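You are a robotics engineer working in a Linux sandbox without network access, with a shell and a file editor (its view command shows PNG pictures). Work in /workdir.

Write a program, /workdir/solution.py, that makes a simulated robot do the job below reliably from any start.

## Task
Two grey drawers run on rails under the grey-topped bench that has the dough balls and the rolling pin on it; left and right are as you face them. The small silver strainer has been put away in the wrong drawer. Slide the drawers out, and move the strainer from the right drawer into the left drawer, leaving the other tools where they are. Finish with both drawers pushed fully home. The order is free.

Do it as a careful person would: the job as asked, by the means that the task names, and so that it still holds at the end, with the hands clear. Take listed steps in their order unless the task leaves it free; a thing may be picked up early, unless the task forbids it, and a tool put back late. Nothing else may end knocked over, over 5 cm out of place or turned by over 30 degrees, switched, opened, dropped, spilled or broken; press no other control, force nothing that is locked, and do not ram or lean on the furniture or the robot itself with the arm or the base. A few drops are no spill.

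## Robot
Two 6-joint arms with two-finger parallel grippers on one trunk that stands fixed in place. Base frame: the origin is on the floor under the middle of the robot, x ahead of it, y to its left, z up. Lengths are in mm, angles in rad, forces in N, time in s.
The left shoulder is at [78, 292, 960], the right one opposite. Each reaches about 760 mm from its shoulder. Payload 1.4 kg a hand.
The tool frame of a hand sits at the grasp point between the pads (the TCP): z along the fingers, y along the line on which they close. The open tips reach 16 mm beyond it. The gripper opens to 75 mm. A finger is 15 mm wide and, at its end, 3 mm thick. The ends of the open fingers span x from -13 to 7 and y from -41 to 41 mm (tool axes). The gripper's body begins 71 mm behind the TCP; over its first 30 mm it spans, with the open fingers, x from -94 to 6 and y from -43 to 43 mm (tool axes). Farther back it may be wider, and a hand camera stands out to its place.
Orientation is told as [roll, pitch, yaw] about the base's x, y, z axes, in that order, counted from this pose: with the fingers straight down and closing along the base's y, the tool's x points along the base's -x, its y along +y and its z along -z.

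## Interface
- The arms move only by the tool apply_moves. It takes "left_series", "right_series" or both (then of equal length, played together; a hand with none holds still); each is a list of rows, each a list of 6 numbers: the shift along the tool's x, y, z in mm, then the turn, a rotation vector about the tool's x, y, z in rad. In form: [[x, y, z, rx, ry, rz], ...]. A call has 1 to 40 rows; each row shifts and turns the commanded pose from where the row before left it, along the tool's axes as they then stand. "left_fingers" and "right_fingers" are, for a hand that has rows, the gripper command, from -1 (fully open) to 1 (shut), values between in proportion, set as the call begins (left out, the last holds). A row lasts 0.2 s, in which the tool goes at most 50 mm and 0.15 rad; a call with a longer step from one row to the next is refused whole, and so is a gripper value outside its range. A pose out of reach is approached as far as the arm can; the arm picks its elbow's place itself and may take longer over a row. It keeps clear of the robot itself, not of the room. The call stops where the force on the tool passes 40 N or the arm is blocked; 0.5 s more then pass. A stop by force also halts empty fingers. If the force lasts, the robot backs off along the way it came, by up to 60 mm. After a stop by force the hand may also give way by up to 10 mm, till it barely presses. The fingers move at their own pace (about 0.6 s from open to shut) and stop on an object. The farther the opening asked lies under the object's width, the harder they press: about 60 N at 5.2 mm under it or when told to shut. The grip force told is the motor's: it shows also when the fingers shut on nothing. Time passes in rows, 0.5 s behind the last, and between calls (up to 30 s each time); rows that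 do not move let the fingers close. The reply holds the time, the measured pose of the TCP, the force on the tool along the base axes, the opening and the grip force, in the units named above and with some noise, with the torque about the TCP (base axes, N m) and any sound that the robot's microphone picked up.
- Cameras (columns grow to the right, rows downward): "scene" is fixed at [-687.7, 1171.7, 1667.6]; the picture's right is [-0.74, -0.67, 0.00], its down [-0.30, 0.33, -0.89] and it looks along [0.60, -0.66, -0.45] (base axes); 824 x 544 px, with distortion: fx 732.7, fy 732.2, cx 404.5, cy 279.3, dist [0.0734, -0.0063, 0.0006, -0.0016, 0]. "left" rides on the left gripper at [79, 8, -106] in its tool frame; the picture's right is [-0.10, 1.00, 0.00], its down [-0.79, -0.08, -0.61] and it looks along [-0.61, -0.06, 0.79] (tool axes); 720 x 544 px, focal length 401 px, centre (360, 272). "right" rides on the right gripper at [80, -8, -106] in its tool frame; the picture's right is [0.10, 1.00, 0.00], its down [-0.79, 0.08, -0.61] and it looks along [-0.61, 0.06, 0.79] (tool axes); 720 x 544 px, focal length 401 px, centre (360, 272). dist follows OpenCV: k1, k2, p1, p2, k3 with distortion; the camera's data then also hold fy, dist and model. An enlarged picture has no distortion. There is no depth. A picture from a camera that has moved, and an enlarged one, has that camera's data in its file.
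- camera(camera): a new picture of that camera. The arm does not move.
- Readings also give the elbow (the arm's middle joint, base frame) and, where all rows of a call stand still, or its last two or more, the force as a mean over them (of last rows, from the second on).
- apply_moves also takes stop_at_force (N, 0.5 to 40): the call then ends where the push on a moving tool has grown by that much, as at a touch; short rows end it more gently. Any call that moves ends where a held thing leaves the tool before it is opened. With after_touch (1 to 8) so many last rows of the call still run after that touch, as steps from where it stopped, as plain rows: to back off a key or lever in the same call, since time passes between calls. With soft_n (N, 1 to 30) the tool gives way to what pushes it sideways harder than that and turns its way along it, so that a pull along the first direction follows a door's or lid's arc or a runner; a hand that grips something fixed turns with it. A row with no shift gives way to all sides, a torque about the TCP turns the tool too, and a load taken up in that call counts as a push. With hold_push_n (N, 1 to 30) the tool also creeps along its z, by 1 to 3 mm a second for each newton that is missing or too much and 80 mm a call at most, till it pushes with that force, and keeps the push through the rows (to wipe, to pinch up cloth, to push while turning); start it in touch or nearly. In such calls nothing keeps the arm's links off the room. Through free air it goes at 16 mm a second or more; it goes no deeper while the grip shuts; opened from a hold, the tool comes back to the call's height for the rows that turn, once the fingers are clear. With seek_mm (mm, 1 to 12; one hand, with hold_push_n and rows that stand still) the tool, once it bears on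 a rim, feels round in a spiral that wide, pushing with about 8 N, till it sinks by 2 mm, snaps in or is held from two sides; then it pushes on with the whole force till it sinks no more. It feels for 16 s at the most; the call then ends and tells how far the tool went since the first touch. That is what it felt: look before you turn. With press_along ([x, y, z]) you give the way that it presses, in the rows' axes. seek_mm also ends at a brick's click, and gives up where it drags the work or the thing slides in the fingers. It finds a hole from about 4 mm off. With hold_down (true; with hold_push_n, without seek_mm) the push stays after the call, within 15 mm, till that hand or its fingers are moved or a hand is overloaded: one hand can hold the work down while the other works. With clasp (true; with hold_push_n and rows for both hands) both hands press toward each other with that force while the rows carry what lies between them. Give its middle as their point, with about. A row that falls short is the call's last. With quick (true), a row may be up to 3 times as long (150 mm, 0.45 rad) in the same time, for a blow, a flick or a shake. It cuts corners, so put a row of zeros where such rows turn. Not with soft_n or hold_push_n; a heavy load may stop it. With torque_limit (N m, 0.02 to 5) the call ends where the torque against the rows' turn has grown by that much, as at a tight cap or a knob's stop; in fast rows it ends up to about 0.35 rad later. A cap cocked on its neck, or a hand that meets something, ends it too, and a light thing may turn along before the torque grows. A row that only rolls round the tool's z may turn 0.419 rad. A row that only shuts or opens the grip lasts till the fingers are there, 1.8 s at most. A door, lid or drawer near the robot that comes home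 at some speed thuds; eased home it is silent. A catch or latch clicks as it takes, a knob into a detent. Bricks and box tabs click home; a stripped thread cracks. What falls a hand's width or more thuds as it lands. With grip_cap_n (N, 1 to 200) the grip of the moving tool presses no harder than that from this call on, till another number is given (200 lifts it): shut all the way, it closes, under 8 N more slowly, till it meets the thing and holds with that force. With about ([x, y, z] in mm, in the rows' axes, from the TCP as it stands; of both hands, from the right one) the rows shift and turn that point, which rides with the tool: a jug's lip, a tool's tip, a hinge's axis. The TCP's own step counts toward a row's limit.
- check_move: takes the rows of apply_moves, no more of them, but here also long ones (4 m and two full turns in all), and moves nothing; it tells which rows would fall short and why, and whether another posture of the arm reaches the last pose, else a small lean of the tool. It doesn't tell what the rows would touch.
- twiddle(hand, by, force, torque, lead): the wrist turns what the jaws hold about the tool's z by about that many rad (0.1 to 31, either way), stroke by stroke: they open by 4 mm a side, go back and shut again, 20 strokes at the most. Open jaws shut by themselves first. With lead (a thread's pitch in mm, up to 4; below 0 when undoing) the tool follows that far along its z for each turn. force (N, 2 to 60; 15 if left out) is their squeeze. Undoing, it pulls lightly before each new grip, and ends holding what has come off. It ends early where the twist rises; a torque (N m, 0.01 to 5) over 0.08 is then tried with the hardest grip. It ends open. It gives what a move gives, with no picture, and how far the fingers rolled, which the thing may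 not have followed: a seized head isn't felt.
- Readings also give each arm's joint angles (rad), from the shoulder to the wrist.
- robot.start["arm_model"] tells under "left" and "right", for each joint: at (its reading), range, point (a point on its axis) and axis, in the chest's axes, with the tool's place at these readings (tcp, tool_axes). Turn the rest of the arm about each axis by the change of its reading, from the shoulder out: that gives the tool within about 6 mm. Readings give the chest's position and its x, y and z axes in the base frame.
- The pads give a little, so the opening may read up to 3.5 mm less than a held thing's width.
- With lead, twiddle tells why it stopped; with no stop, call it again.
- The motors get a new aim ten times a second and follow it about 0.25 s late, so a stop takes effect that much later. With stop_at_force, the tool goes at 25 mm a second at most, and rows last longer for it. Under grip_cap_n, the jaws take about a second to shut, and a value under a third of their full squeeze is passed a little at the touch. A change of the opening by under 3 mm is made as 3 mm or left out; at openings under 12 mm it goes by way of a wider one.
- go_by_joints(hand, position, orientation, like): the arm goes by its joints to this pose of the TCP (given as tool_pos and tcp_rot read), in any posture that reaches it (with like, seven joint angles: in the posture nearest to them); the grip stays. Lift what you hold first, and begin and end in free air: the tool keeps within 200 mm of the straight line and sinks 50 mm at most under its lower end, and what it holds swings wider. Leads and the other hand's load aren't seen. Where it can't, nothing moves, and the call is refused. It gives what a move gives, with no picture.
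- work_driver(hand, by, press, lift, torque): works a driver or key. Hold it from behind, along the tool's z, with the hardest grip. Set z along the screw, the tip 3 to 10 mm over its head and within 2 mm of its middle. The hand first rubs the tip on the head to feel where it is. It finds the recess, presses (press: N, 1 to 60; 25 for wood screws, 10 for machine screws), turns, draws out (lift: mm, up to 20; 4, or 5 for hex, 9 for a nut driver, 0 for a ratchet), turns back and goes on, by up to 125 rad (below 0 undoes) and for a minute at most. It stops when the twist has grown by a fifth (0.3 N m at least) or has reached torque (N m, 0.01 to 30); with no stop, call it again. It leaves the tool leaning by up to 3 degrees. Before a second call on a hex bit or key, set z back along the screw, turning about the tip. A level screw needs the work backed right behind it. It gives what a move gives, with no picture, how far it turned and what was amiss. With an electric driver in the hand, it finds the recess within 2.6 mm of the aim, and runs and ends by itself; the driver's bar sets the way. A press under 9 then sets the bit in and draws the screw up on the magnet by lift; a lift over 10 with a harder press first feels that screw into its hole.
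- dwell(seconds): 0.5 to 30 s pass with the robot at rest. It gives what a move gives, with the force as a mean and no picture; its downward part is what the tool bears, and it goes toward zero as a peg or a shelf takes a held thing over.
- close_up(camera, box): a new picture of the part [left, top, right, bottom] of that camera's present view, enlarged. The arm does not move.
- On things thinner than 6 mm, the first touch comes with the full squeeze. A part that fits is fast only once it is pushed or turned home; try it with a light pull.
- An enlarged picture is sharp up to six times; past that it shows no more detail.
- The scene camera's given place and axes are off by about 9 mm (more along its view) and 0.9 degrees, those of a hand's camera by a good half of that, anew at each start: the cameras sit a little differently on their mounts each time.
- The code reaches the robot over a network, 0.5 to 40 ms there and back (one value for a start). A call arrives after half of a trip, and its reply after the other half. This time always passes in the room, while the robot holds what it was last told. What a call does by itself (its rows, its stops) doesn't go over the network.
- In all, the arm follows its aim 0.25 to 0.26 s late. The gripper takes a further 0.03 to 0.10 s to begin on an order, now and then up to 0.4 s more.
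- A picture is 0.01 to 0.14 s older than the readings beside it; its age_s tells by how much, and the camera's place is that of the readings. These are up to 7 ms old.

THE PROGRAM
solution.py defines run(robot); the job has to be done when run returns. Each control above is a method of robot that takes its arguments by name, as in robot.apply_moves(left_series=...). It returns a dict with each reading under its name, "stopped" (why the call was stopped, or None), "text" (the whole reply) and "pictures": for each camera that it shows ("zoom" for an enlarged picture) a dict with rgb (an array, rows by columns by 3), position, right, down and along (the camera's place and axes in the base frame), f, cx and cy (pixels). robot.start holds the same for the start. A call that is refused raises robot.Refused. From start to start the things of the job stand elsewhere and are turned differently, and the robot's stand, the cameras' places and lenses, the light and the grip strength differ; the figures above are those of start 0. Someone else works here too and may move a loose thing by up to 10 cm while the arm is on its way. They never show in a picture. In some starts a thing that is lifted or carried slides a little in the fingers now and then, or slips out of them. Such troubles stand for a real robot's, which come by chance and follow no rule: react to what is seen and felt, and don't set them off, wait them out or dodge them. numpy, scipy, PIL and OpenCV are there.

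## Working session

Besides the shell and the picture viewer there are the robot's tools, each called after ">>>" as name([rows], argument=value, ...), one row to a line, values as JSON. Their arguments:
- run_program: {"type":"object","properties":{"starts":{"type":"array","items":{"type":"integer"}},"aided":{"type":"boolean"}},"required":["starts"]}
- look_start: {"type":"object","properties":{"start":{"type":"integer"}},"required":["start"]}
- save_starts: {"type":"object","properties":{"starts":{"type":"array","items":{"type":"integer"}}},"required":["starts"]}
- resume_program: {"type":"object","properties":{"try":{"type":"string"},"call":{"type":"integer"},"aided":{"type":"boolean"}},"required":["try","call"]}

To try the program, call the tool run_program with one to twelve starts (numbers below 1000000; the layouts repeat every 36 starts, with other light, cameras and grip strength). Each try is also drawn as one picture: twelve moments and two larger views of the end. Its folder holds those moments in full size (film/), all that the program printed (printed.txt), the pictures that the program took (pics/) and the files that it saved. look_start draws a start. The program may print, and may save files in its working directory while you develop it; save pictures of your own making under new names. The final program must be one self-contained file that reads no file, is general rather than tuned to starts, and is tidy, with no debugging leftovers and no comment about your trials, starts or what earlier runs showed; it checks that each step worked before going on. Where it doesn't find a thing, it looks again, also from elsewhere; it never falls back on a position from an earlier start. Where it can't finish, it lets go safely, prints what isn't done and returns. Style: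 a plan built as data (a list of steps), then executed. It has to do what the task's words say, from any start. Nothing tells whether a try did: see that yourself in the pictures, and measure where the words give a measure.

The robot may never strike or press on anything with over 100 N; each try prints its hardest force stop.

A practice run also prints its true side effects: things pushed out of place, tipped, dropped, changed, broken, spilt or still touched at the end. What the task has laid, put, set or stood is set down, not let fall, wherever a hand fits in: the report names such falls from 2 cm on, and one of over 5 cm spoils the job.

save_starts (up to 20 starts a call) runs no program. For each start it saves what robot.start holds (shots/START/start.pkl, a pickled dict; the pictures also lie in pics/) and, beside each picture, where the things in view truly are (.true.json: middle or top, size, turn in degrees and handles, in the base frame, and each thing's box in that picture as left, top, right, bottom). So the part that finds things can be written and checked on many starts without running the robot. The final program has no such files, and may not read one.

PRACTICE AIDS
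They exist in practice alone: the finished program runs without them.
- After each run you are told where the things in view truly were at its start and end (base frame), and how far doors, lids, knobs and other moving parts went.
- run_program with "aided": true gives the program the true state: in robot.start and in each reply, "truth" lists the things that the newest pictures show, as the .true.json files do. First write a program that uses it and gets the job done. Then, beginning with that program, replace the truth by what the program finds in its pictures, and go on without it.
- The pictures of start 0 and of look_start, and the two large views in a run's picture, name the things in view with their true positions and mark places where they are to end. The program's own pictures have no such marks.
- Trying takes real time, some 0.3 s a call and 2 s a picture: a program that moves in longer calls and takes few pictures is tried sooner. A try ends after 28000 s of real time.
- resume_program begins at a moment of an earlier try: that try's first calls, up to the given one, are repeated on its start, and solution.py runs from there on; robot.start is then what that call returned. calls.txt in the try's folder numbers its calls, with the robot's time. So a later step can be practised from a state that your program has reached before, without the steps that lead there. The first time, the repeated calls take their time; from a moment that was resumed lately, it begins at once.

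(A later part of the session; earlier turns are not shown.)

```bash
cd /workdir/dev; cat g_job.py
```

```text
# ---------------------------------------------------------------------------------------------
# The job
# ---------------------------------------------------------------------------------------------

# Where a camera stands and what it aims at, in a drawer's frame, to see all that lies in it.
STANDS = [((0, 0, 1080), (200, 0, FLOOR_Z)), ((20, 110, 1060), (170, 30, FLOOR_Z)),
          ((130, 0, 1080), (260, 0, FLOOR_Z)), ((20, -110, 1060), (170, -30, FLOOR_Z))]
MORE_STANDS = [((90, 130, 1020), (290, -40, FLOOR_Z)), ((70, 0, 1020), (330, 0, FLOOR_Z)),
               ((90, -130, 1020), (290, 40, FLOOR_Z))]

# How high the strainer's rim lies when it is upright or face down on the floor, or on something.
ON_FLOOR = FLOOR_Z + np.array([34, 2])
ANY_HEIGHT = np.r_[ON_FLOOR, FLOOR_Z + np.array([19, 48, 62, 76, 90])]

# Ever wider searches for it: further stands, the rim's heights, and the certainty asked.
SEARCHES = [([], ON_FLOOR, 0.52), ([], ANY_HEIGHT, 0.52), (MORE_STANDS, ANY_HEIGHT, 0.44)]


def bench_from(sightings):
    """The bench's pose in the base frame, if two sightings from well apart agree on it."""
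    for (_, *first), (_, *second) in itertools.combinations(sightings, 2):
        read, true = [second[k][:3, 3] - first[k][:3, 3] for k in (0, 1)]
        rotation = turn(np.arctan2(np.cross(true, read)[2], true[:2] @ read[:2]) * EZ)
        slant = turn_vector(first[0][:3, :3].T @ rotation @ first[1][:3, :3])
        agreed = np.linalg.norm(rotation @ true - read) < 22 and np.linalg.norm(slant) < 0.25
        if agreed and np.linalg.norm(read) > 150:
            middle = first[0][:3, 3] + read / 2 - rotation @ (first[1][:3, 3] + true / 2)
            return pose(rotation, middle * (1, 1, 0))
    return None


class Job:
    """What the robot knows of the drawers, and the things that it can do with them."""

    def __init__(self, robot):
        self.arms = [Arm(robot, hand) for hand in SIDE]
        self.slides, self.doubt = dict(SHUT), dict(SHUT)
        self.active = None  # the arm that is not parked
        self.laid = False  # whether the strainer was last set down in the left drawer as planned
        self.transfers = self.halts = 0  # how often it was reached for, and set down on the way

    def look(self, arm):
        """Takes a picture, and corrects by it where the hand and the drawers are thought to be.
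        Returns its view in the bench frame, or None if it doesn't show enough of the bench."""
        view = arm.take_view()
        tool_turn = square_up(view, (arm.pose @ view.mount)[:3, :3], 10) @ view.mount[:3, :3].T
        likeliest = np.linalg.inv(arm.bench) @ shifted(view.tool, -np.mean(arm.offsets, 0))
        guess = pose(tool_turn, likeliest[:3, 3]) @ view.mount
        doubt = {name: self.doubt[name] + 6 for name in SIDE}
        near, far = [fit_edges(view, guess, self.slides, doubt, reach) for reach in (10, 20)]
        fix = far if far.good * far.share > near.good * (near.share + 0.04) else near
        if not fix.good:
            return None
        arm.learn(view.tool, fix.camera @ np.linalg.inv(view.mount))
        arm.offsets.append(arm.offset)
        for name in SIDE:
            if fix.met[name] >= 25:
                trust = 1.0 if self.doubt[name] > 5 else 0.4
                self.slides[name] += trust * (fix.slides[name] - self.slides[name])
                self.doubt[name] = 0.0
        return replace(view, camera=fix.camera)

    def look_from(self, arm, stand):
        """Looks from this tool pose and, if the bench doesn't show there, from higher up."""
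        self.travel(arm, stand)
        if self.look(arm):
            return True
        higher = shifted(stand, (-20, 0, 50))
        if hand_risk(arm, higher[None], arm.read("opening"), self.slides)[0] > 1:
            return False
        arm.go([higher])
        view = self.look(arm)
        arm.go([stand])
        return view is not None

    def travel(self, arm, goal):
        if self.active is not arm:
            self.park()
        self.active = arm
        arm.take_aim()
        arm.go(plan_travel(arm, goal, self.slides))

    def park(self):
        """Takes the hand that was last at work out of the way."""
        if self.active:
            self.travel(self.active, self.active.as_true(park_reading(self.active.hand)))
        self.active = None

    def note_mishap(self):
        """Has the next plans avoid the hand's present pose, and the next looks doubt the slides."""
        if self.active:
            self.active.mishaps.append(self.active.pose)
        self.doubt = {name: max(doubt, 10.0) for name, doubt in self.doubt.items()}

    def find_drawers(self):
        """Learns where the cameras sit on the hands, and seeks the bench from several places."""
        for arm in self.arms:
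            arm.take_aim()
            raised = shifted(arm.reading, max(980 - arm.reading[2, 3], 0) * EZ)
            arm.go_as_read([raised, home_reading(arm.hand)])
            views = []
            for opening in (0, OPEN):
                arm.set_fingers(opening)
                views.append(arm.take_view())
            arm.mount_error = arm.mount_error + mount_error(views)
        sightings, bench = [], None
        for stand, arm in itertools.product([(0, 250), (35, 200), (-35, 200), (0, 450)], self.arms):
            if bench is None:
                arm.go_as_read([home_reading(arm.hand, *stand)])
                view = arm.take_view()
                fix = find_bench(view)
                if fix.share > 0.68 and min(fix.met["left"], fix.met["right"]) >= 20:
                    sightings.append((arm, view.tool, fix.camera @ np.linalg.inv(view.mount)))
                    bench = bench_from(sightings)
        if bench is None:
            raise Trouble("the two drawers were not seen")
        for arm in self.arms:
            arm.bench, arm.bench_turn = bench, bench[:3, :3]
            arm.go_as_read([park_reading(arm.hand)])
        for arm, reading, true in sightings:
            arm.learn(reading, true)

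    def stroke(self, name, arm, hold, grip, end):
        """Takes hold of a drawer and slides it toward an end. Tells whether it was felt to stop."""
        arm.set_fingers(hold.opening)
        if not self.look_from(arm, backed(hold.tool(name, self.slides, grip), APPROACH)):
            raise Trouble(f"the {name} drawer's {hold.part} was not seen")
        tool, gripped = hold.tool(name, self.slides, grip), False
        try:
            arm.follow([backed(tool, 40), tool])
            gripped = hold.holds(arm.set_fingers(0, grip_cap_n=200))
            if not gripped:
                raise Trouble(f"the {name} drawer's {hold.part} was missed")
            way = -EX if end > max(self.slides[name], 0) else EX
            stopped = arm.drag(way, abs(end - self.slides[name]), to_stop=end == 0)
        finally:
            if gripped:
                self.slides[name] = float(np.clip(hold.point[0] - arm.pose[0, 3], 0, TRAVEL))
                self.doubt[name] = 3.0 if hold.holds(arm.read("opening")) else 50.0
            arm.set_fingers(hold.opening - 6)
            unbent = pose(tool[:3, :3], arm.pose[:3, 3])
            arm.go([unbent, backed(unbent, APPROACH)], CREEP)
        self.look(arm)
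        return stopped

    def slide(self, name, goal):
        """Slides a drawer toward a goal, stroke by stroke. Tells whether it was felt to stop."""
        for _ in range(4):
            plan = plan_stroke(self.arms, name, goal, self.slides)
            if plan is None:
                return False
            if self.stroke(name, *plan):
                return True
        return False

    def slide_out(self, name):
        self.slide(name, free_travel(self.arms[0].bench, name))
        if self.slides[name] < 200:
            raise Trouble(f"the {name} drawer came out only {self.slides[name]:.0f} mm")

    def push_home(self, name):
        if not self.slide(name, 0.0) or self.slides[name] > 7:
            raise Trouble(f"the {name} drawer is not surely home")

    def view_drawer(self, name, stands):
        """Looks into a drawer from these stands, with the hand that reaches them best."""
        origin = drawer_origin(name, self.slides)
        plans = {arm: [plan_view(arm, origin + eye, origin + target, self.slides)
                       for eye, target in stands] for arm in self.arms}
        costs = {arm: sum(cost for cost, _ in plans[arm]) + 0.1 * (arm.hand != name)
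                 for arm in self.arms}
        arm = min(costs, key=costs.get)
        views = []
        for _, goal in plans[arm]:
            self.travel(arm, goal)
            if arm.read("opening") < OPEN - 2:
                arm.set_fingers(OPEN)
            views.append(self.look(arm))
        return [view for view in views if view]

    def survey(self, name):
        views = self.view_drawer(name, STANDS)
        if len(views) < 3:
            views += self.view_drawer(name, MORE_STANDS)
        if len(views) < 3:
            raise Trouble(f"the {name} drawer was not seen well")
        return views

    def spot_strainer(self, views, heights, least):
        """The strainer's pose, if the drawers' views show it with its rim near these heights, and
        with at least this certainty."""
        depths = np.arange(INSIDE_FRONT + 20, INSIDE_BACK - 30, 3)
        places = grid(depths, span(INSIDE_HALF + 10, 3), (0,))
        found = []
        for name, height in itertools.product(views, heights):
            origin = drawer_origin(name, self.slides) + height * EZ
            strainer = find_strainer(views[name], places + origin)
            found.append((certainty(views[name], strainer, self.slides), strainer))
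        best, strainer = max(found, key=lambda option: option[0])
        return strainer if best > least else None

    def search_strainer(self, views):
        """The strainer's pose in either drawer, however it lies, or None. Adds views if need be."""
        for stands, heights, least in SEARCHES:
            for name in SIDE:
                views[name] += self.view_drawer(name, stands)
            strainer = self.spot_strainer(views, heights, least)
            if strainer is not None:
                return strainer
        return None

    def is_put_away(self, strainer):
        """Whether the strainer lies low inside the left drawer. If it fell there or lies on top of
        something, it is taken up and set down again, unless that has been tried time and again."""
        enough = self.transfers > 4
        if strainer is None or not (self.laid or enough):
            return False
        centres = place(strainer, STRAINER_SPHERES[:, :3]) - drawer_origin("left", self.slides)
        top = (centres[:, 2] + STRAINER_SPHERES[:, 3]).max()
        return (centres[:, 0].min() > INSIDE_FRONT - 8
                and np.abs(centres[:, 1]).max() < INSIDE_HALF + 8
                and top < (FRONT_TOP_Z - 4 if enough else RIM_Z - 6))

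    def move_strainer(self):
        """Takes the strainer on, till it is seen to lie well in the left drawer."""
        for _ in range(6):
            views = {"left": self.survey("left")}
            if self.laid and self.is_put_away(self.spot_strainer(views, ON_FLOOR, 0.52)):
                return
            views["right"] = self.survey("right")
            strainer = self.search_strainer(views)
            if self.is_put_away(strainer):
                return
            if strainer is None and self.laid:
                print("The strainer can't be made out, but was felt to be held till it was laid.")
                return
            if strainer is None:
                raise Trouble("the strainer was not seen")
            clutter = [Clutter(views[name], name, self.slides, strainer) for name in SIDE]
            if min(len(things.floor_seen) for things in clutter) < 200:
                raise Trouble("too little was seen of the drawers' floors")
            may_halt = self.halts < 2 and strainer[1, 3] < 0
            transfer = plan_next_transfer(self.arms, strainer, self.slides, clutter, may_halt)
            if transfer.cost > COST_LIMIT:
                raise Trouble("the hand has too little room to take the strainer")
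            self.take_over(strainer, transfer)
        raise Trouble("the strainer doesn't lie well")

    def take_over(self, strainer, transfer):
        """Picks the strainer up and sets it down. What the readings mean over its new place is
        learnt first, since the strainer will block the camera's view there."""
        arm, grasp = transfer.arm, transfer.grasp
        way_out, way_in = transfer.way_out, transfer.way_in
        self.look_from(arm, way_in[-1])
        over_place = arm.reading, arm.pose
        self.look_from(arm, way_out[-1])
        arm.set_fingers(grasp.opening)
        retreat = way_out[2:]
        try:
            arm.follow([way_out[2]])
            self.sight_strainer(arm, strainer, grasp, 22)
            retreat, self.laid = way_out[1:], False
            self.transfers += 1
            arm.follow([way_out[1]])
            self.sight_strainer(arm, strainer, grasp, 14)
            arm.follow([way_out[1], shifted(way_out[0], -grasp.sink * EZ)])
            if not grasp.holds(arm.set_fingers(0, grip_cap_n=40)):
                raise Trouble("the strainer was missed")
            arm.take_aim()
            low = shifted(way_in[0], (arm.pose[2, 3] - way_out[0][2, 3]) * EZ)
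            retreat = []
            self.carry(arm, grasp, way_out, [*transfer.carry, *way_in[-2:0:-1], low], over_place)
            retreat, self.laid = way_in[1:], transfer.landing[1, 3] > 0
            self.halts += not self.laid
        except Trouble:
            arm.mishaps.append(way_out[0])
            raise
        finally:
            arm.take_aim()
            arm.set_fingers(grasp.release)
            straight_up = shifted(arm.pose, max(way_out[-1][2, 3] - arm.pose[2, 3], 1) * EZ)
            arm.follow(retreat or [straight_up], 20)

    def sight_strainer(self, arm, strainer, grasp, leeway):
        """Checks from close by, unless it is hidden there, that the strainer lies within so many
        mm of where it should, and corrects by it where the hand is thought to be."""
        view = arm.take_view()
        view = replace(view, camera=arm.pose @ view.mount)
        if share_shown([view], strainer, self.slides) < 0.5:
            return
        scales = [view, view.shrunk(2)]
        seen = refind_strainer(scales, strainer)
        shift = ((strainer - seen) @ grasp.tool)[:3, 3]
        twist = turn_vector(seen[:3, :3] @ strainer[:3, :3].T)[2]
        in_place = np.linalg.norm(shift) < leeway and abs(twist) < 0.17
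        if not in_place or certainty(scales, seen, self.slides) < 0.4:
            raise Trouble("the strainer is no longer where it was seen")
        arm.learn(view.tool, shifted(arm.pose, shift))

    def carry(self, arm, grasp, way_out, way_on, over_place):
        """Takes the held strainer through these poses, or else back to where it lay."""
        passed = [way_out[0]]
        try:
            for corner in [*way_out[1:], *way_on]:
                if corner is way_on[0]:
                    arm.learn(*over_place)
                in_drawer = min(corner[2, 3], passed[-1][2, 3]) < way_out[-1][2, 3] - 30
                arm.follow([corner], 12 if in_drawer else STRIDE)
                if not grasp.holds(arm.read("opening")):
                    raise Trouble("the strainer slipped out")
                passed.append(corner)
        except Trouble:
            if grasp.holds(arm.set_fingers(0)):
                arm.follow(passed[::-1])
            raise


@dataclass
class Step:
    """What is to be done, the job's method that does it and checks it, and how often to try."""
    what: str
    action: Callable
    arguments: tuple = ()
    tries: int = 4


PLAN = [
    Step("find the two drawers", Job.find_drawers, tries=2),
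    Step("slide the right drawer out", Job.slide_out, ("right",)),
    Step("slide the left drawer out", Job.slide_out, ("left",)),
    Step("move the strainer into the left drawer", Job.move_strainer, tries=8),
    Step("push the left drawer home", Job.push_home, ("left",)),
    Step("push the right drawer home", Job.push_home, ("right",)),
    Step("take the hands clear", Job.park),
]


def run(robot):
    job = Job(robot)
    for number, step in enumerate(PLAN):
        for _ in range(step.tries):
            try:
                step.action(job, *step.arguments)
                break
            except (Trouble, robot.Refused) as trouble:
                print(f"Trying to {step.what}: {trouble}")
                job.note_mishap()
        else:
            with suppress(Trouble, robot.Refused):
                job.park()
            print("Not done: " + "; ".join(rest.what for rest in PLAN[number:]))
            return
    print("The strainer lies in the left drawer, and both drawers are home.")
```

```bash
cd /workdir/dev; cat f_plan.py
```

```text
# ---------------------------------------------------------------------------------------------
# Planning. A pose's risk is near zero where there is reach and room to spare, and about one
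# where either runs out.
# ---------------------------------------------------------------------------------------------

PLATFORM = np.array([(-80, -430, 800), (160, 430, 865)])
PARKED_LEFT_ARM = np.array([(0, 330, 980), (340, 520, 1300)])


def gripper_spheres(opening):
    """The gripper, its camera and the wrist's last motor as spheres in the tool frame."""
    finger = np.array([(0, 1.5, 13, 3), (-4, 4, -2, 6), (-24, 4, -10, 6), (-2, 7, -22, 9),
                       (-45, 6, -30, 8), (-5, 11, -48, 13), (-45, 11, -52, 13), (-88, 10, -54, 12)])
    finger[:, 1] += opening / 2
    body = [(x, y, -76, 19) for x in (-8, -44, -80) for y in (-32, 32)]
    wrist = [(-44, 0, z, 36) for z in (-105, -135, -165)]
    camera = [(87, 0, -126, 24), (30, 0, -126, 14)]
    return np.r_[finger, finger * (1, -1, 1, 1), body, wrist, camera]


def arm_shape(hand, readings):
    """For tool poses in the base frame: the least margin of any joint to its limit (rad, or
    100 mm of stretch), and the centres and radii of spheres round the wrist and forearm."""
    tool_x, tool_z = readings[..., :3, 0], readings[..., :3, 2]
    wrist = readings[..., :3, 3] - 166.2 * tool_z - 44.4 * tool_x
    base = np.array([60.0, 300 * SIDE[hand], 960])
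    out = unit((wrist - base) * (1, 1, 0))
    pitch = np.arctan2((tool_z * out).sum(-1), tool_z[..., 2]) % (2 * np.pi)
    sine, cosine = np.sin(pitch)[..., None], np.cos(pitch)[..., None]
    wrist_axis, forearm_end = sine * EZ - cosine * out, wrist - 74 * (sine * out + cosine * EZ)
    upper, lower, shoulder = 264.0, 252.3, base + 20 * out
    line = forearm_end - shoulder
    stretch = np.linalg.norm(line, axis=-1)
    bend = np.arccos(np.clip((stretch ** 2 - upper ** 2 - lower ** 2) / (2 * upper * lower), -1, 1))
    lean = (np.arctan2((line * out).sum(-1), line[..., 2])
            - np.arctan2(lower * np.sin(bend), upper + lower * np.cos(bend)))
    wrist_yaw = np.arcsin(np.clip((tool_z * np.cross(EZ, out)).sum(-1), -1, 1))
    wrist_roll = np.arccos(np.clip(-(tool_x * wrist_axis).sum(-1), -1, 1))
    margin = np.min([(upper + lower - stretch) / 100, 2.81 - bend, lean + 1.2,
                     1.53 - np.abs(pitch - lean - bend - 0.24), 1.3 - np.abs(wrist_yaw),
                     2.05 - wrist_roll], axis=0)
    elbow = shoulder + upper * (np.sin(lean)[..., None] * out + np.cos(lean)[..., None] * EZ)
    centres = np.stack([wrist + 68 * wrist_axis, forearm_end, 0.7 * forearm_end + 0.3 * elbow], -2)
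    return margin, centres, np.array([50.0, 48.0, 45.0])


def box_gap(points, boxes):
    gap = np.inf
    for low, high in boxes:
        beyond = np.maximum(low - points, points - high)
        outside = np.linalg.norm(np.maximum(beyond, 0), axis=-1)
        gap = np.minimum(gap, outside + np.minimum(beyond.max(-1), 0))
    return gap


def risk_of(spare, scale):
    return np.exp(np.minimum(-spare / scale, 5))


def reach_risk(arm, poses):
    return risk_of(arm_shape(arm.hand, arm.as_read(poses))[0] - 0.08, 0.07)


def mishap_risk(arm, poses):
    """Some risk for each earlier mishap in much the same pose."""
    scales = np.c_[np.full((4, 3), 0.5), np.full(4, 70.0)]
    return sum(0.5 * np.exp(-(((poses - mishap) / scales) ** 2).sum((-1, -2)))
               for mishap in arm.mishaps)


def clutter_risk(points, radii, clutter):
    gaps = [(things.gap(points) - radii).min(-1) for things in clutter]
    return 0.7 * risk_of(np.min(gaps, axis=0), 8) if gaps else 0.0


def hand_risk(arm, poses, opening, slides, clutter=()):
    """The risk that the arm can't take each of these poses, or touches something in it."""
    risk = reach_risk(arm, poses)
    near = risk < 10
    readings, spheres = arm.as_read(poses[near]), gripper_spheres(opening)
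    _, arm_centres, arm_radii = arm_shape(arm.hand, readings)
    hand = place(poses[near], spheres[:, :3])
    centres = np.concatenate([hand, place(np.linalg.inv(arm.bench), arm_centres)], -2)
    other_arm = np.sort(PARKED_LEFT_ARM * (1, -SIDE[arm.hand], 1), axis=0)
    gap = np.minimum(box_gap(centres, room_boxes(slides)),
                     box_gap(place(arm.bench, centres), [PLATFORM, other_arm]))
    hand_gap, arm_gap = np.split(gap - np.r_[spheres[:, 3], arm_radii], [len(spheres)], -1)
    risk[near] += (risk_of(hand_gap.min(-1) - 2, 5) + risk_of(arm_gap.min(-1) - 10, 5)
                   + clutter_risk(hand, spheres[:, 3], clutter))
    return risk + mishap_risk(arm, poses)


def strainer_risk(poses, slides, clutter):
    """The risk that the strainer touches anything but a drawer's floor in each of these poses."""
    centres, radii = place(poses, STRAINER_SPHERES[:, :3]), STRAINER_SPHERES[:, 3]
    walls = [box for box in room_boxes(slides) if box[1, 2] > FLOOR_Z]
    gap = (box_gap(centres, walls) - radii).min(-1)
    return risk_of(gap - 4, 6) + clutter_risk(centres, radii, clutter)


def brush_risk(poses, opening, strainer):
    """The risk that the empty hand touches the strainer in each of these poses."""
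    spheres, outline = gripper_spheres(opening), place(strainer, np.r_[RIM[0], WIRES[0]])
    distances = np.linalg.norm(place(poses, spheres[:, :3])[..., None, :] - outline, axis=-1)
    return risk_of((distances.min(-1) - spheres[:, 3]).min(-1) - 4, 4)


def plan_travel(arm, goal, slides):
    """A way for the empty hand from where it is to a pose, the shortest of the safest."""
    start, opening = arm.pose, arm.read("opening")
    home = arm.as_true(home_reading(arm.hand))

    def above(end):
        return [shifted(end, (-back, 0, max(height - end[2, 3], 0)))
                for back, height in grid((0, 50), (0, 870, 950))]

    routes = [[first, *middle, last, goal]
              for first in above(start) for last in above(goal) for middle in ([], [home])]

    def cost(route):
        poses = np.array(through([start, *route], 20))
        risks = hand_risk(arm, poses, opening, slides)
        wide = hand_risk(arm, shifted(poses, -12 * EZ), opening + 20, slides)
        return risks.max() + 0.02 * np.minimum(wide, 2).sum() + 0.003 * len(poses)
    return min(routes, key=cost)


def home_reading(hand, yaw=0.0, side=250.0):
    return pose(about(EZ, yaw) @ about(EY, -25) @ FINGERS_DOWN, (330, side * SIDE[hand], 980))


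def park_reading(hand):
    return pose(FINGERS_DOWN, (270, 430 * SIDE[hand], 1030))


CAMERA_PLACE = (80, 0, -106)  # in the tool frame, roughly
SIGHT_ANGLE = np.radians(24)  # between the fingers and the line of sight that clears them


def plan_view(arm, eye, target, slides):
    """A tool pose in reach whose camera is near the eye and shows the target before the fingers.
    Returns its cost, too."""
    shifts, swings = grid(span(120, 30), span(180, 30), span(60, 30)), span(45, 15)
    sight = unit(target - eye - shifts)[:, None]
    yaws = np.arctan2(sight[..., 1], np.maximum(sight[..., 0], 0.35)) + np.radians(swings)
    level = turn(yaws.reshape(-1, 1) * EZ).reshape(*yaws.shape, 3, 3)
    upward = unit(np.cross(sight, level[..., 1]))
    tool_z = np.cos(SIGHT_ANGLE) * sight - np.sin(SIGHT_ANGLE) * upward
    tool_y = unit(np.cross(level[..., 0], tool_z))
    rotations = np.stack([np.cross(tool_y, tool_z), tool_y, tool_z], -1)
    poses = poses_of(rotations, (eye + shifts)[:, None] - rotations @ CAMERA_PLACE)
    cost = np.linalg.norm(shifts, axis=-1)[:, None] / 300 + np.abs(swings) / 200
    cost = cost + 4 * hand_risk(arm, poses, OPEN + 30, slides) + (poses[..., 2, 3] < 900)
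    best = np.unravel_index(np.argmin(cost), cost.shape)
    return cost[best], poses[best]


@dataclass
class Hold:
    """A part of a drawer that the fingers can take, and how much it is shunned."""
    part: str
    point: tuple  # in the drawer's frame
    width: float
    opening: float
    grips: np.ndarray  # the hand's yaw, tilt and lean in degrees
    cost: float

    def tool(self, name, slides, grips):
        turns = Rotation.from_euler("zxy", grips[..., [0, 2, 1]] * (1, 1, -1), degrees=True)
        return poses_of(turns.as_matrix() @ FINGERS_DOWN, drawer_origin(name, slides) + self.point)

    def holds(self, opening):
        return abs(opening - self.width) < 5


# The top of the front serves where the handle has come too near the robot to be reached.
HOLDS = [Hold("handle", (0, 0, BAR_Z), 2 * BAR_RADIUS, 30.0,
              grid((90, -90), range(0, 56, 5), span(40, 10)), cost=0.0),
         Hold("front", (44, 0, FRONT_TOP_Z - 10), 20.0, 56.0,
              grid((90, -90), range(0, 16, 5), span(30, 10)), cost=0.3)]
APPROACH = 60.0


def free_travel(bench, name):
    """How far a drawer may come out and still keep clear of the robot."""
    slides = np.arange(TRAVEL, -1, -5)
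    outline = np.r_[grid((34,), span(180, 10), (800,)), grid((-6,), span(80, 10), (800,))]
    points = place(bench, outline + drawer_origin(name, SHUT) - slides[:, None, None] * EX)
    return slides[np.argmax(box_gap(points, [PLATFORM]).min(-1) > 25)]


def stroke_effort(arm, name, hold, grip, pulling):
    """What a stroke costs, its risks apart. A steep hand bends far under a push, and a flat or
    outward-facing one sees little of the bench."""
    yaw, tilt, lean = grip
    steep = np.interp(tilt, (0, 15, 25), (0.1, 0.05, 0) if pulling else (0.8, 0.2, 0))
    flat = 0.015 * max(tilt - 45, 0)
    outward = 0.3 * (yaw * SIDE[arm.hand] > 0)
    return 0.3 + hold.cost + steep + flat + outward + abs(lean) / 150 + 0.2 * (arm.hand != name)


def grip_risks(arm, name, hold, slides, pulling):
    """For each grip on this hold: the risk of dragging the drawer with it, when the soft wrist
    tilts by some degrees, and the risk of taking or leaving it."""
    give = np.interp(hold.grips[:, 1], (20, 35), (10, 5) if pulling else (-26, -16))[:, None] * EY
    tools, bent = [hold.tool(name, slides, grips) for grips in (hold.grips, hold.grips + give)]
    return (hand_risk(arm, bent, hold.width, {**slides, name: 0}),
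            np.maximum(hand_risk(arm, tools, hold.opening - 8, slides),
                       hand_risk(arm, backed(tools, APPROACH), hold.opening, slides)))


def plan_stroke(arms, name, goal, slides):
    """The first of the strokes that best slide a drawer toward its goal, as an arm, a hold, a grip
    and the slide it reaches; None if no stroke is worth making."""
    pulling, first = goal > 0, max(slides[name], 1.0)
    stations = np.linspace(first, goal, max(int(np.ceil(abs(goal - first) / 10)), 1) + 1)
    holding, passing = np.stack([
        np.hstack([grip_risks(arm, name, hold, {**slides, name: slide}, pulling)
                   for arm in arms for hold in HOLDS]) for slide in stations], 1)
    options = [(arm, hold, grip) for arm in arms for hold in HOLDS for grip in hold.grips]
    efforts = [stroke_effort(arm, name, hold, grip, pulling) for arm, hold, grip in options]
    cost_from = np.abs(goal - stations) / 50 + (0 if pulling else 20) * (stations > 0)
    for start in reversed(range(len(stations) - 1)):
        risks = np.maximum(np.maximum.accumulate(holding[start:]), passing[start:])
        costs = (np.maximum(risks, passing[start]) + efforts + cost_from[start:, None])[1:]
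        worthwhile = costs.min() < cost_from[start]
        cost_from[start] = min(costs.min(), cost_from[start])
    end, option = np.unravel_index(np.argmin(costs), costs.shape)
    return (*options[option], stations[end + 1]) if worthwhile else None


@dataclass
class Grasp:
    """The tool's pose in the strainer's frame, and how much this grasp is shunned."""
    tool: np.ndarray
    cost: float
    width: float  # of what the fingers shut on
    play: float  # degrees by which the strainer may spin between them
    sink: float = 0.0  # how much deeper the hand goes if the drawer's floor lets it

    def holds(self, opening):
        return max(self.width - 25, 1) < opening < self.width + 12

    @property
    def opening(self):
        return min(self.width + 23, OPEN)

    @property
    def release(self):
        return min(self.width + 12, OPEN)


def tilted(yaw, tilt):
    return about(EZ, yaw) @ about(EY, -tilt) @ FINGERS_DOWN


def upright_grasps():
    """Pinches across the handle's wires, and pinches on the rim."""
    for x, yaw, tilt, lean in grid((-56, -74), (0, 180), range(-10, 56, 5), span(24, 8)):
        tool = backed(pose(about(EX, lean) @ tilted(yaw, tilt), (x, 0, 0)), 7)
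        cost = abs(tilt - 15) / 500 + (lean / 35) ** 2 + 0.1 * (x < -60)
        yield Grasp(tool, cost, width=14, play=4, sink=6)
    angles = [angle * side for angle in range(50, 131, 20) for side in (1, -1)]
    for angle, yaw, tilt, lean in grid(angles, (90, -90), range(-15, 51, 13), (0, 12)):
        tool = backed(pose(about(EY, lean) @ tilted(yaw, tilt), (33, 0, 0)), 4)
        yield Grasp(pose(about(EZ, angle)) @ tool, 1.3 + abs(tilt - 10) / 300, width=4, play=15)


def face_down_grasps():
    """Grips round the dome, and pinches across the wires with the fingertips on the floor."""
    for yaw, back, tilt in grid(span(60, 15), (0, 180), range(-10, 41, 10)):
        tool = backed(pose(tilted(yaw + back, tilt), (0, 0, 10)), 16)
        yield Grasp(OVERTURN @ tool, abs(tilt) / 100, width=62, play=10, sink=8)
    for x, yaw, tilt in grid((-56, -74), (0, 180), range(-10, 31, 5)):
        tool = backed(pose(tilted(yaw, tilt), (x, 0, 8)), 16)
        yield Grasp(OVERTURN @ tool, abs(tilt) / 50, width=14, play=4, sink=16)


CARRY_LIFT = 112.0
REGRASP_COST = 1.0
COST_LIMIT = 12.0  # of a transfer that the hand can make without running into something


@dataclass
class Transfer:
    """How an arm takes the strainer elsewhere. Both ways lead from a drawer's floor upward."""
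    cost: float
    arm: Arm
    grasp: Grasp
    way_out: list
    carry: list
    way_in: list

    @property
    def landing(self):
        return self.way_in[0] @ np.linalg.inv(self.grasp.tool)


def plan_way_up(arm, grasp, opening, strainer, slides, clutter):
    """The safest way to lift the strainer clear of its drawer, from under the bench if need be."""
    low, lift = strainer @ grasp.tool, CARRY_LIFT - min(max(hover(strainer).min(), 0), 50)
    ways = [[low, shifted(low, rise * EZ), shifted(low, (-back, 0, min(rise + 25, lift))),
             shifted(low, (-back, 0, lift))]
            for rise in (45, 30, 15) for back in (0, 25, 50, 85, 130)]

    def risk(way):
        poses = np.array(through(way, 14))
        held = strainer_risk(poses[2:] @ np.linalg.inv(grasp.tool), slides, clutter)
        brush = brush_risk(np.array(through(way[1:], 7)), opening, strainer)
        detour = (way[0] - way[2])[:3, 3].sum() / 4000
        return (hand_risk(arm, poses, opening, slides, clutter).max() + held.max() / 2
                + brush.max() + detour)
    return min(((risk(way), way) for way in ways), key=lambda option: option[0])


def plan_carry(arm, grasp, start, end, slides):
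    """The safer of the two ways to turn the hand while it crosses from one drawer to the other."""
    yaw = turn_vector(end[:3, :3] @ start[:3, :3].T)[2]
    middle = (start[:3, 3] + end[:3, 3]) / 2
    ways = [[pose(turn(angle / 2 * EZ) @ start[:3, :3], middle - back * EX), end]
            for angle in (yaw, yaw - 2 * np.pi * np.sign(yaw)) for back in (0, 60)]

    def risk(way):
        poses = np.array(through([start, *way], 25))
        held = strainer_risk(poses @ np.linalg.inv(grasp.tool), slides, ())
        return hand_risk(arm, poses, grasp.width, slides).max() + held.max() + len(poses) / 1000
    return min(((risk(way), way) for way in ways), key=lambda option: option[0])


def resting_places(floor, rest, slides, clutter):
    """Diverse poses in which the strainer would lie on this floor with room round it."""
    yaws = turn(np.radians(np.arange(0, 360, 10))[:, None] * EZ)
    poses = (poses_of(yaws[None], floor[:, None]) @ rest).reshape(-1, 4, 4)
    ends = place(poses, np.array([(-141.0, 0, 0)]))[:, 0]
    aside = np.abs(ends[:, 1] - (floor[:, 1].max() + floor[:, 1].min()) / 2)
    poses = poses[(aside < INSIDE_HALF) & (ends[:, 0] > floor[:, 0].min() - 30)]
    bowl_risks = clutter_risk(poses[:, None, :3, 3] - 10 * EZ, 24, clutter)
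    poses = poses[np.argsort(bowl_risks)[:len(poses) // 2]]
    order = np.argsort(strainer_risk(poses, slides, clutter))
    kinds = np.c_[poses[order, :2, 3] // 24, poses[order, :2, 0].round(2)]
    return poses[order[np.sort(np.unique(kinds, axis=0, return_index=True)[1])[:700]]]


class Landings:
    """The poses in which the strainer, level or a little tilted, touches down in some resting
    places. Each place may carry a cost for what is still to be done from there."""

    def __init__(self, rests, onward, slides, clutter):
        self.rests, self.slides, self.clutter = rests, slides, clutter
        tilts = grid(span(20, 10), (0, 10), (0,))
        poses = rests[:, None] @ poses_of(turn(np.radians(tilts)), np.zeros(3))
        self.poses = shifted(poses, -hover(poses).min(-1)[..., None] * EZ)
        self.costs = np.reshape(onward, (-1, 1)) + (tilts ** 2).sum(-1) / 2500
        self.costs_with = cache(self.costs_with)

    def costs_with(self, play):
        """The cost of each pose if the strainer may have spun by so many degrees."""
        spun = [poses_of(about(EZ, spin) @ self.rests[:, :3, :3], self.rests[:, :3, 3])
                for spin in (-play, 0, play)]
        risks = [np.minimum(strainer_risk(poses, self.slides, self.clutter), 4) for poses in spun]
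        return self.costs + np.average(risks, 0, (1, 2, 1))[:, None]

    def best(self, arm, grasp):
        """The two best poses for this grasp, each after its own cost and the hand's risk in it."""
        costs, tools = self.costs_with(grasp.play), self.poses @ grasp.tool
        rough = costs + reach_risk(arm, tools) + risk_of(0.45 - np.abs(tools[..., 2, 1]), 0.02)
        spots = np.argsort(rough.min(1))[:250]
        near = spots, rough[spots].argmin(1)
        risks = hand_risk(arm, tools[near], grasp.release, self.slides, self.clutter)
        order = np.argsort(costs[near] + risks)[:2]
        return list(zip(costs[near][order], risks[order], self.poses[near][order]))


def plan_transfer(arms, strainer, grasps, landings):
    """The arm, grasp and landing that take the strainer there with the least risk."""
    room = landings.slides, landings.clutter
    tools = strainer @ np.array([grasp.tool for grasp in grasps])
    openings = np.array([grasp.opening for grasp in grasps])
    options = []
    for arm in arms:
        picks = np.array([grasp.cost for grasp in grasps])
        for opening in set(openings):
            picks[openings == opening] += hand_risk(arm, tools[openings == opening], opening, *room)
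        for index in np.argsort(picks)[:min(260, (picks < picks.min() + 2.5).sum())]:
            options += [(picks[index] + cost + risk, arm, grasps[index], cost, landing)
                        for cost, risk, landing in landings.best(arm, grasps[index])]
    transfers = []
    for _, arm, grasp, cost, landing in sorted(options, key=lambda option: option[0])[:40]:
        out_risk, way_out = plan_way_up(arm, grasp, grasp.opening, strainer, *room)
        in_risk, way_in = plan_way_up(arm, grasp, grasp.release, landing, *room)
        carry_risk, carry = plan_carry(arm, grasp, way_out[-1], way_in[-1], landings.slides)
        cost += grasp.cost + out_risk + in_risk + carry_risk / 2
        transfers.append(Transfer(cost, arm, grasp, way_out, carry, way_in))
    return min(transfers, key=lambda transfer: transfer.cost)


def plan_next_transfer(arms, strainer, slides, clutter, may_halt):
    """The transfer into the left drawer or, if that is safer, to a place in the right drawer from
    which the strainer can be taken with a better grasp."""
    upright = strainer[2, 2] > 0
    grasps = list(upright_grasps() if upright else face_down_grasps())
    rest = AT_REST if upright else FACE_DOWN
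    left, right = [resting_places(things.floor_seen, rest, slides, clutter) for things in clutter]
    goals = Landings(left, 0.0, slides, clutter)
    direct = plan_transfer(arms, strainer, grasps, goals)
    if not may_halt or direct.cost < 2 * REGRASP_COST:
        return direct
    onward = [grasp.cost + hand_risk(arm, right @ grasp.tool, grasp.opening, slides, clutter)
              + sum(goals.best(arm, grasp)[0][:2])
              for arm in arms for grasp in grasps[::3] if grasp.cost < 0.5]
    halts = Landings(right, np.min(onward, 0) + REGRASP_COST, slides, clutter)
    halting = plan_transfer(arms, strainer, grasps, halts)
    return halting if halting.cost < direct.cost else direct
```

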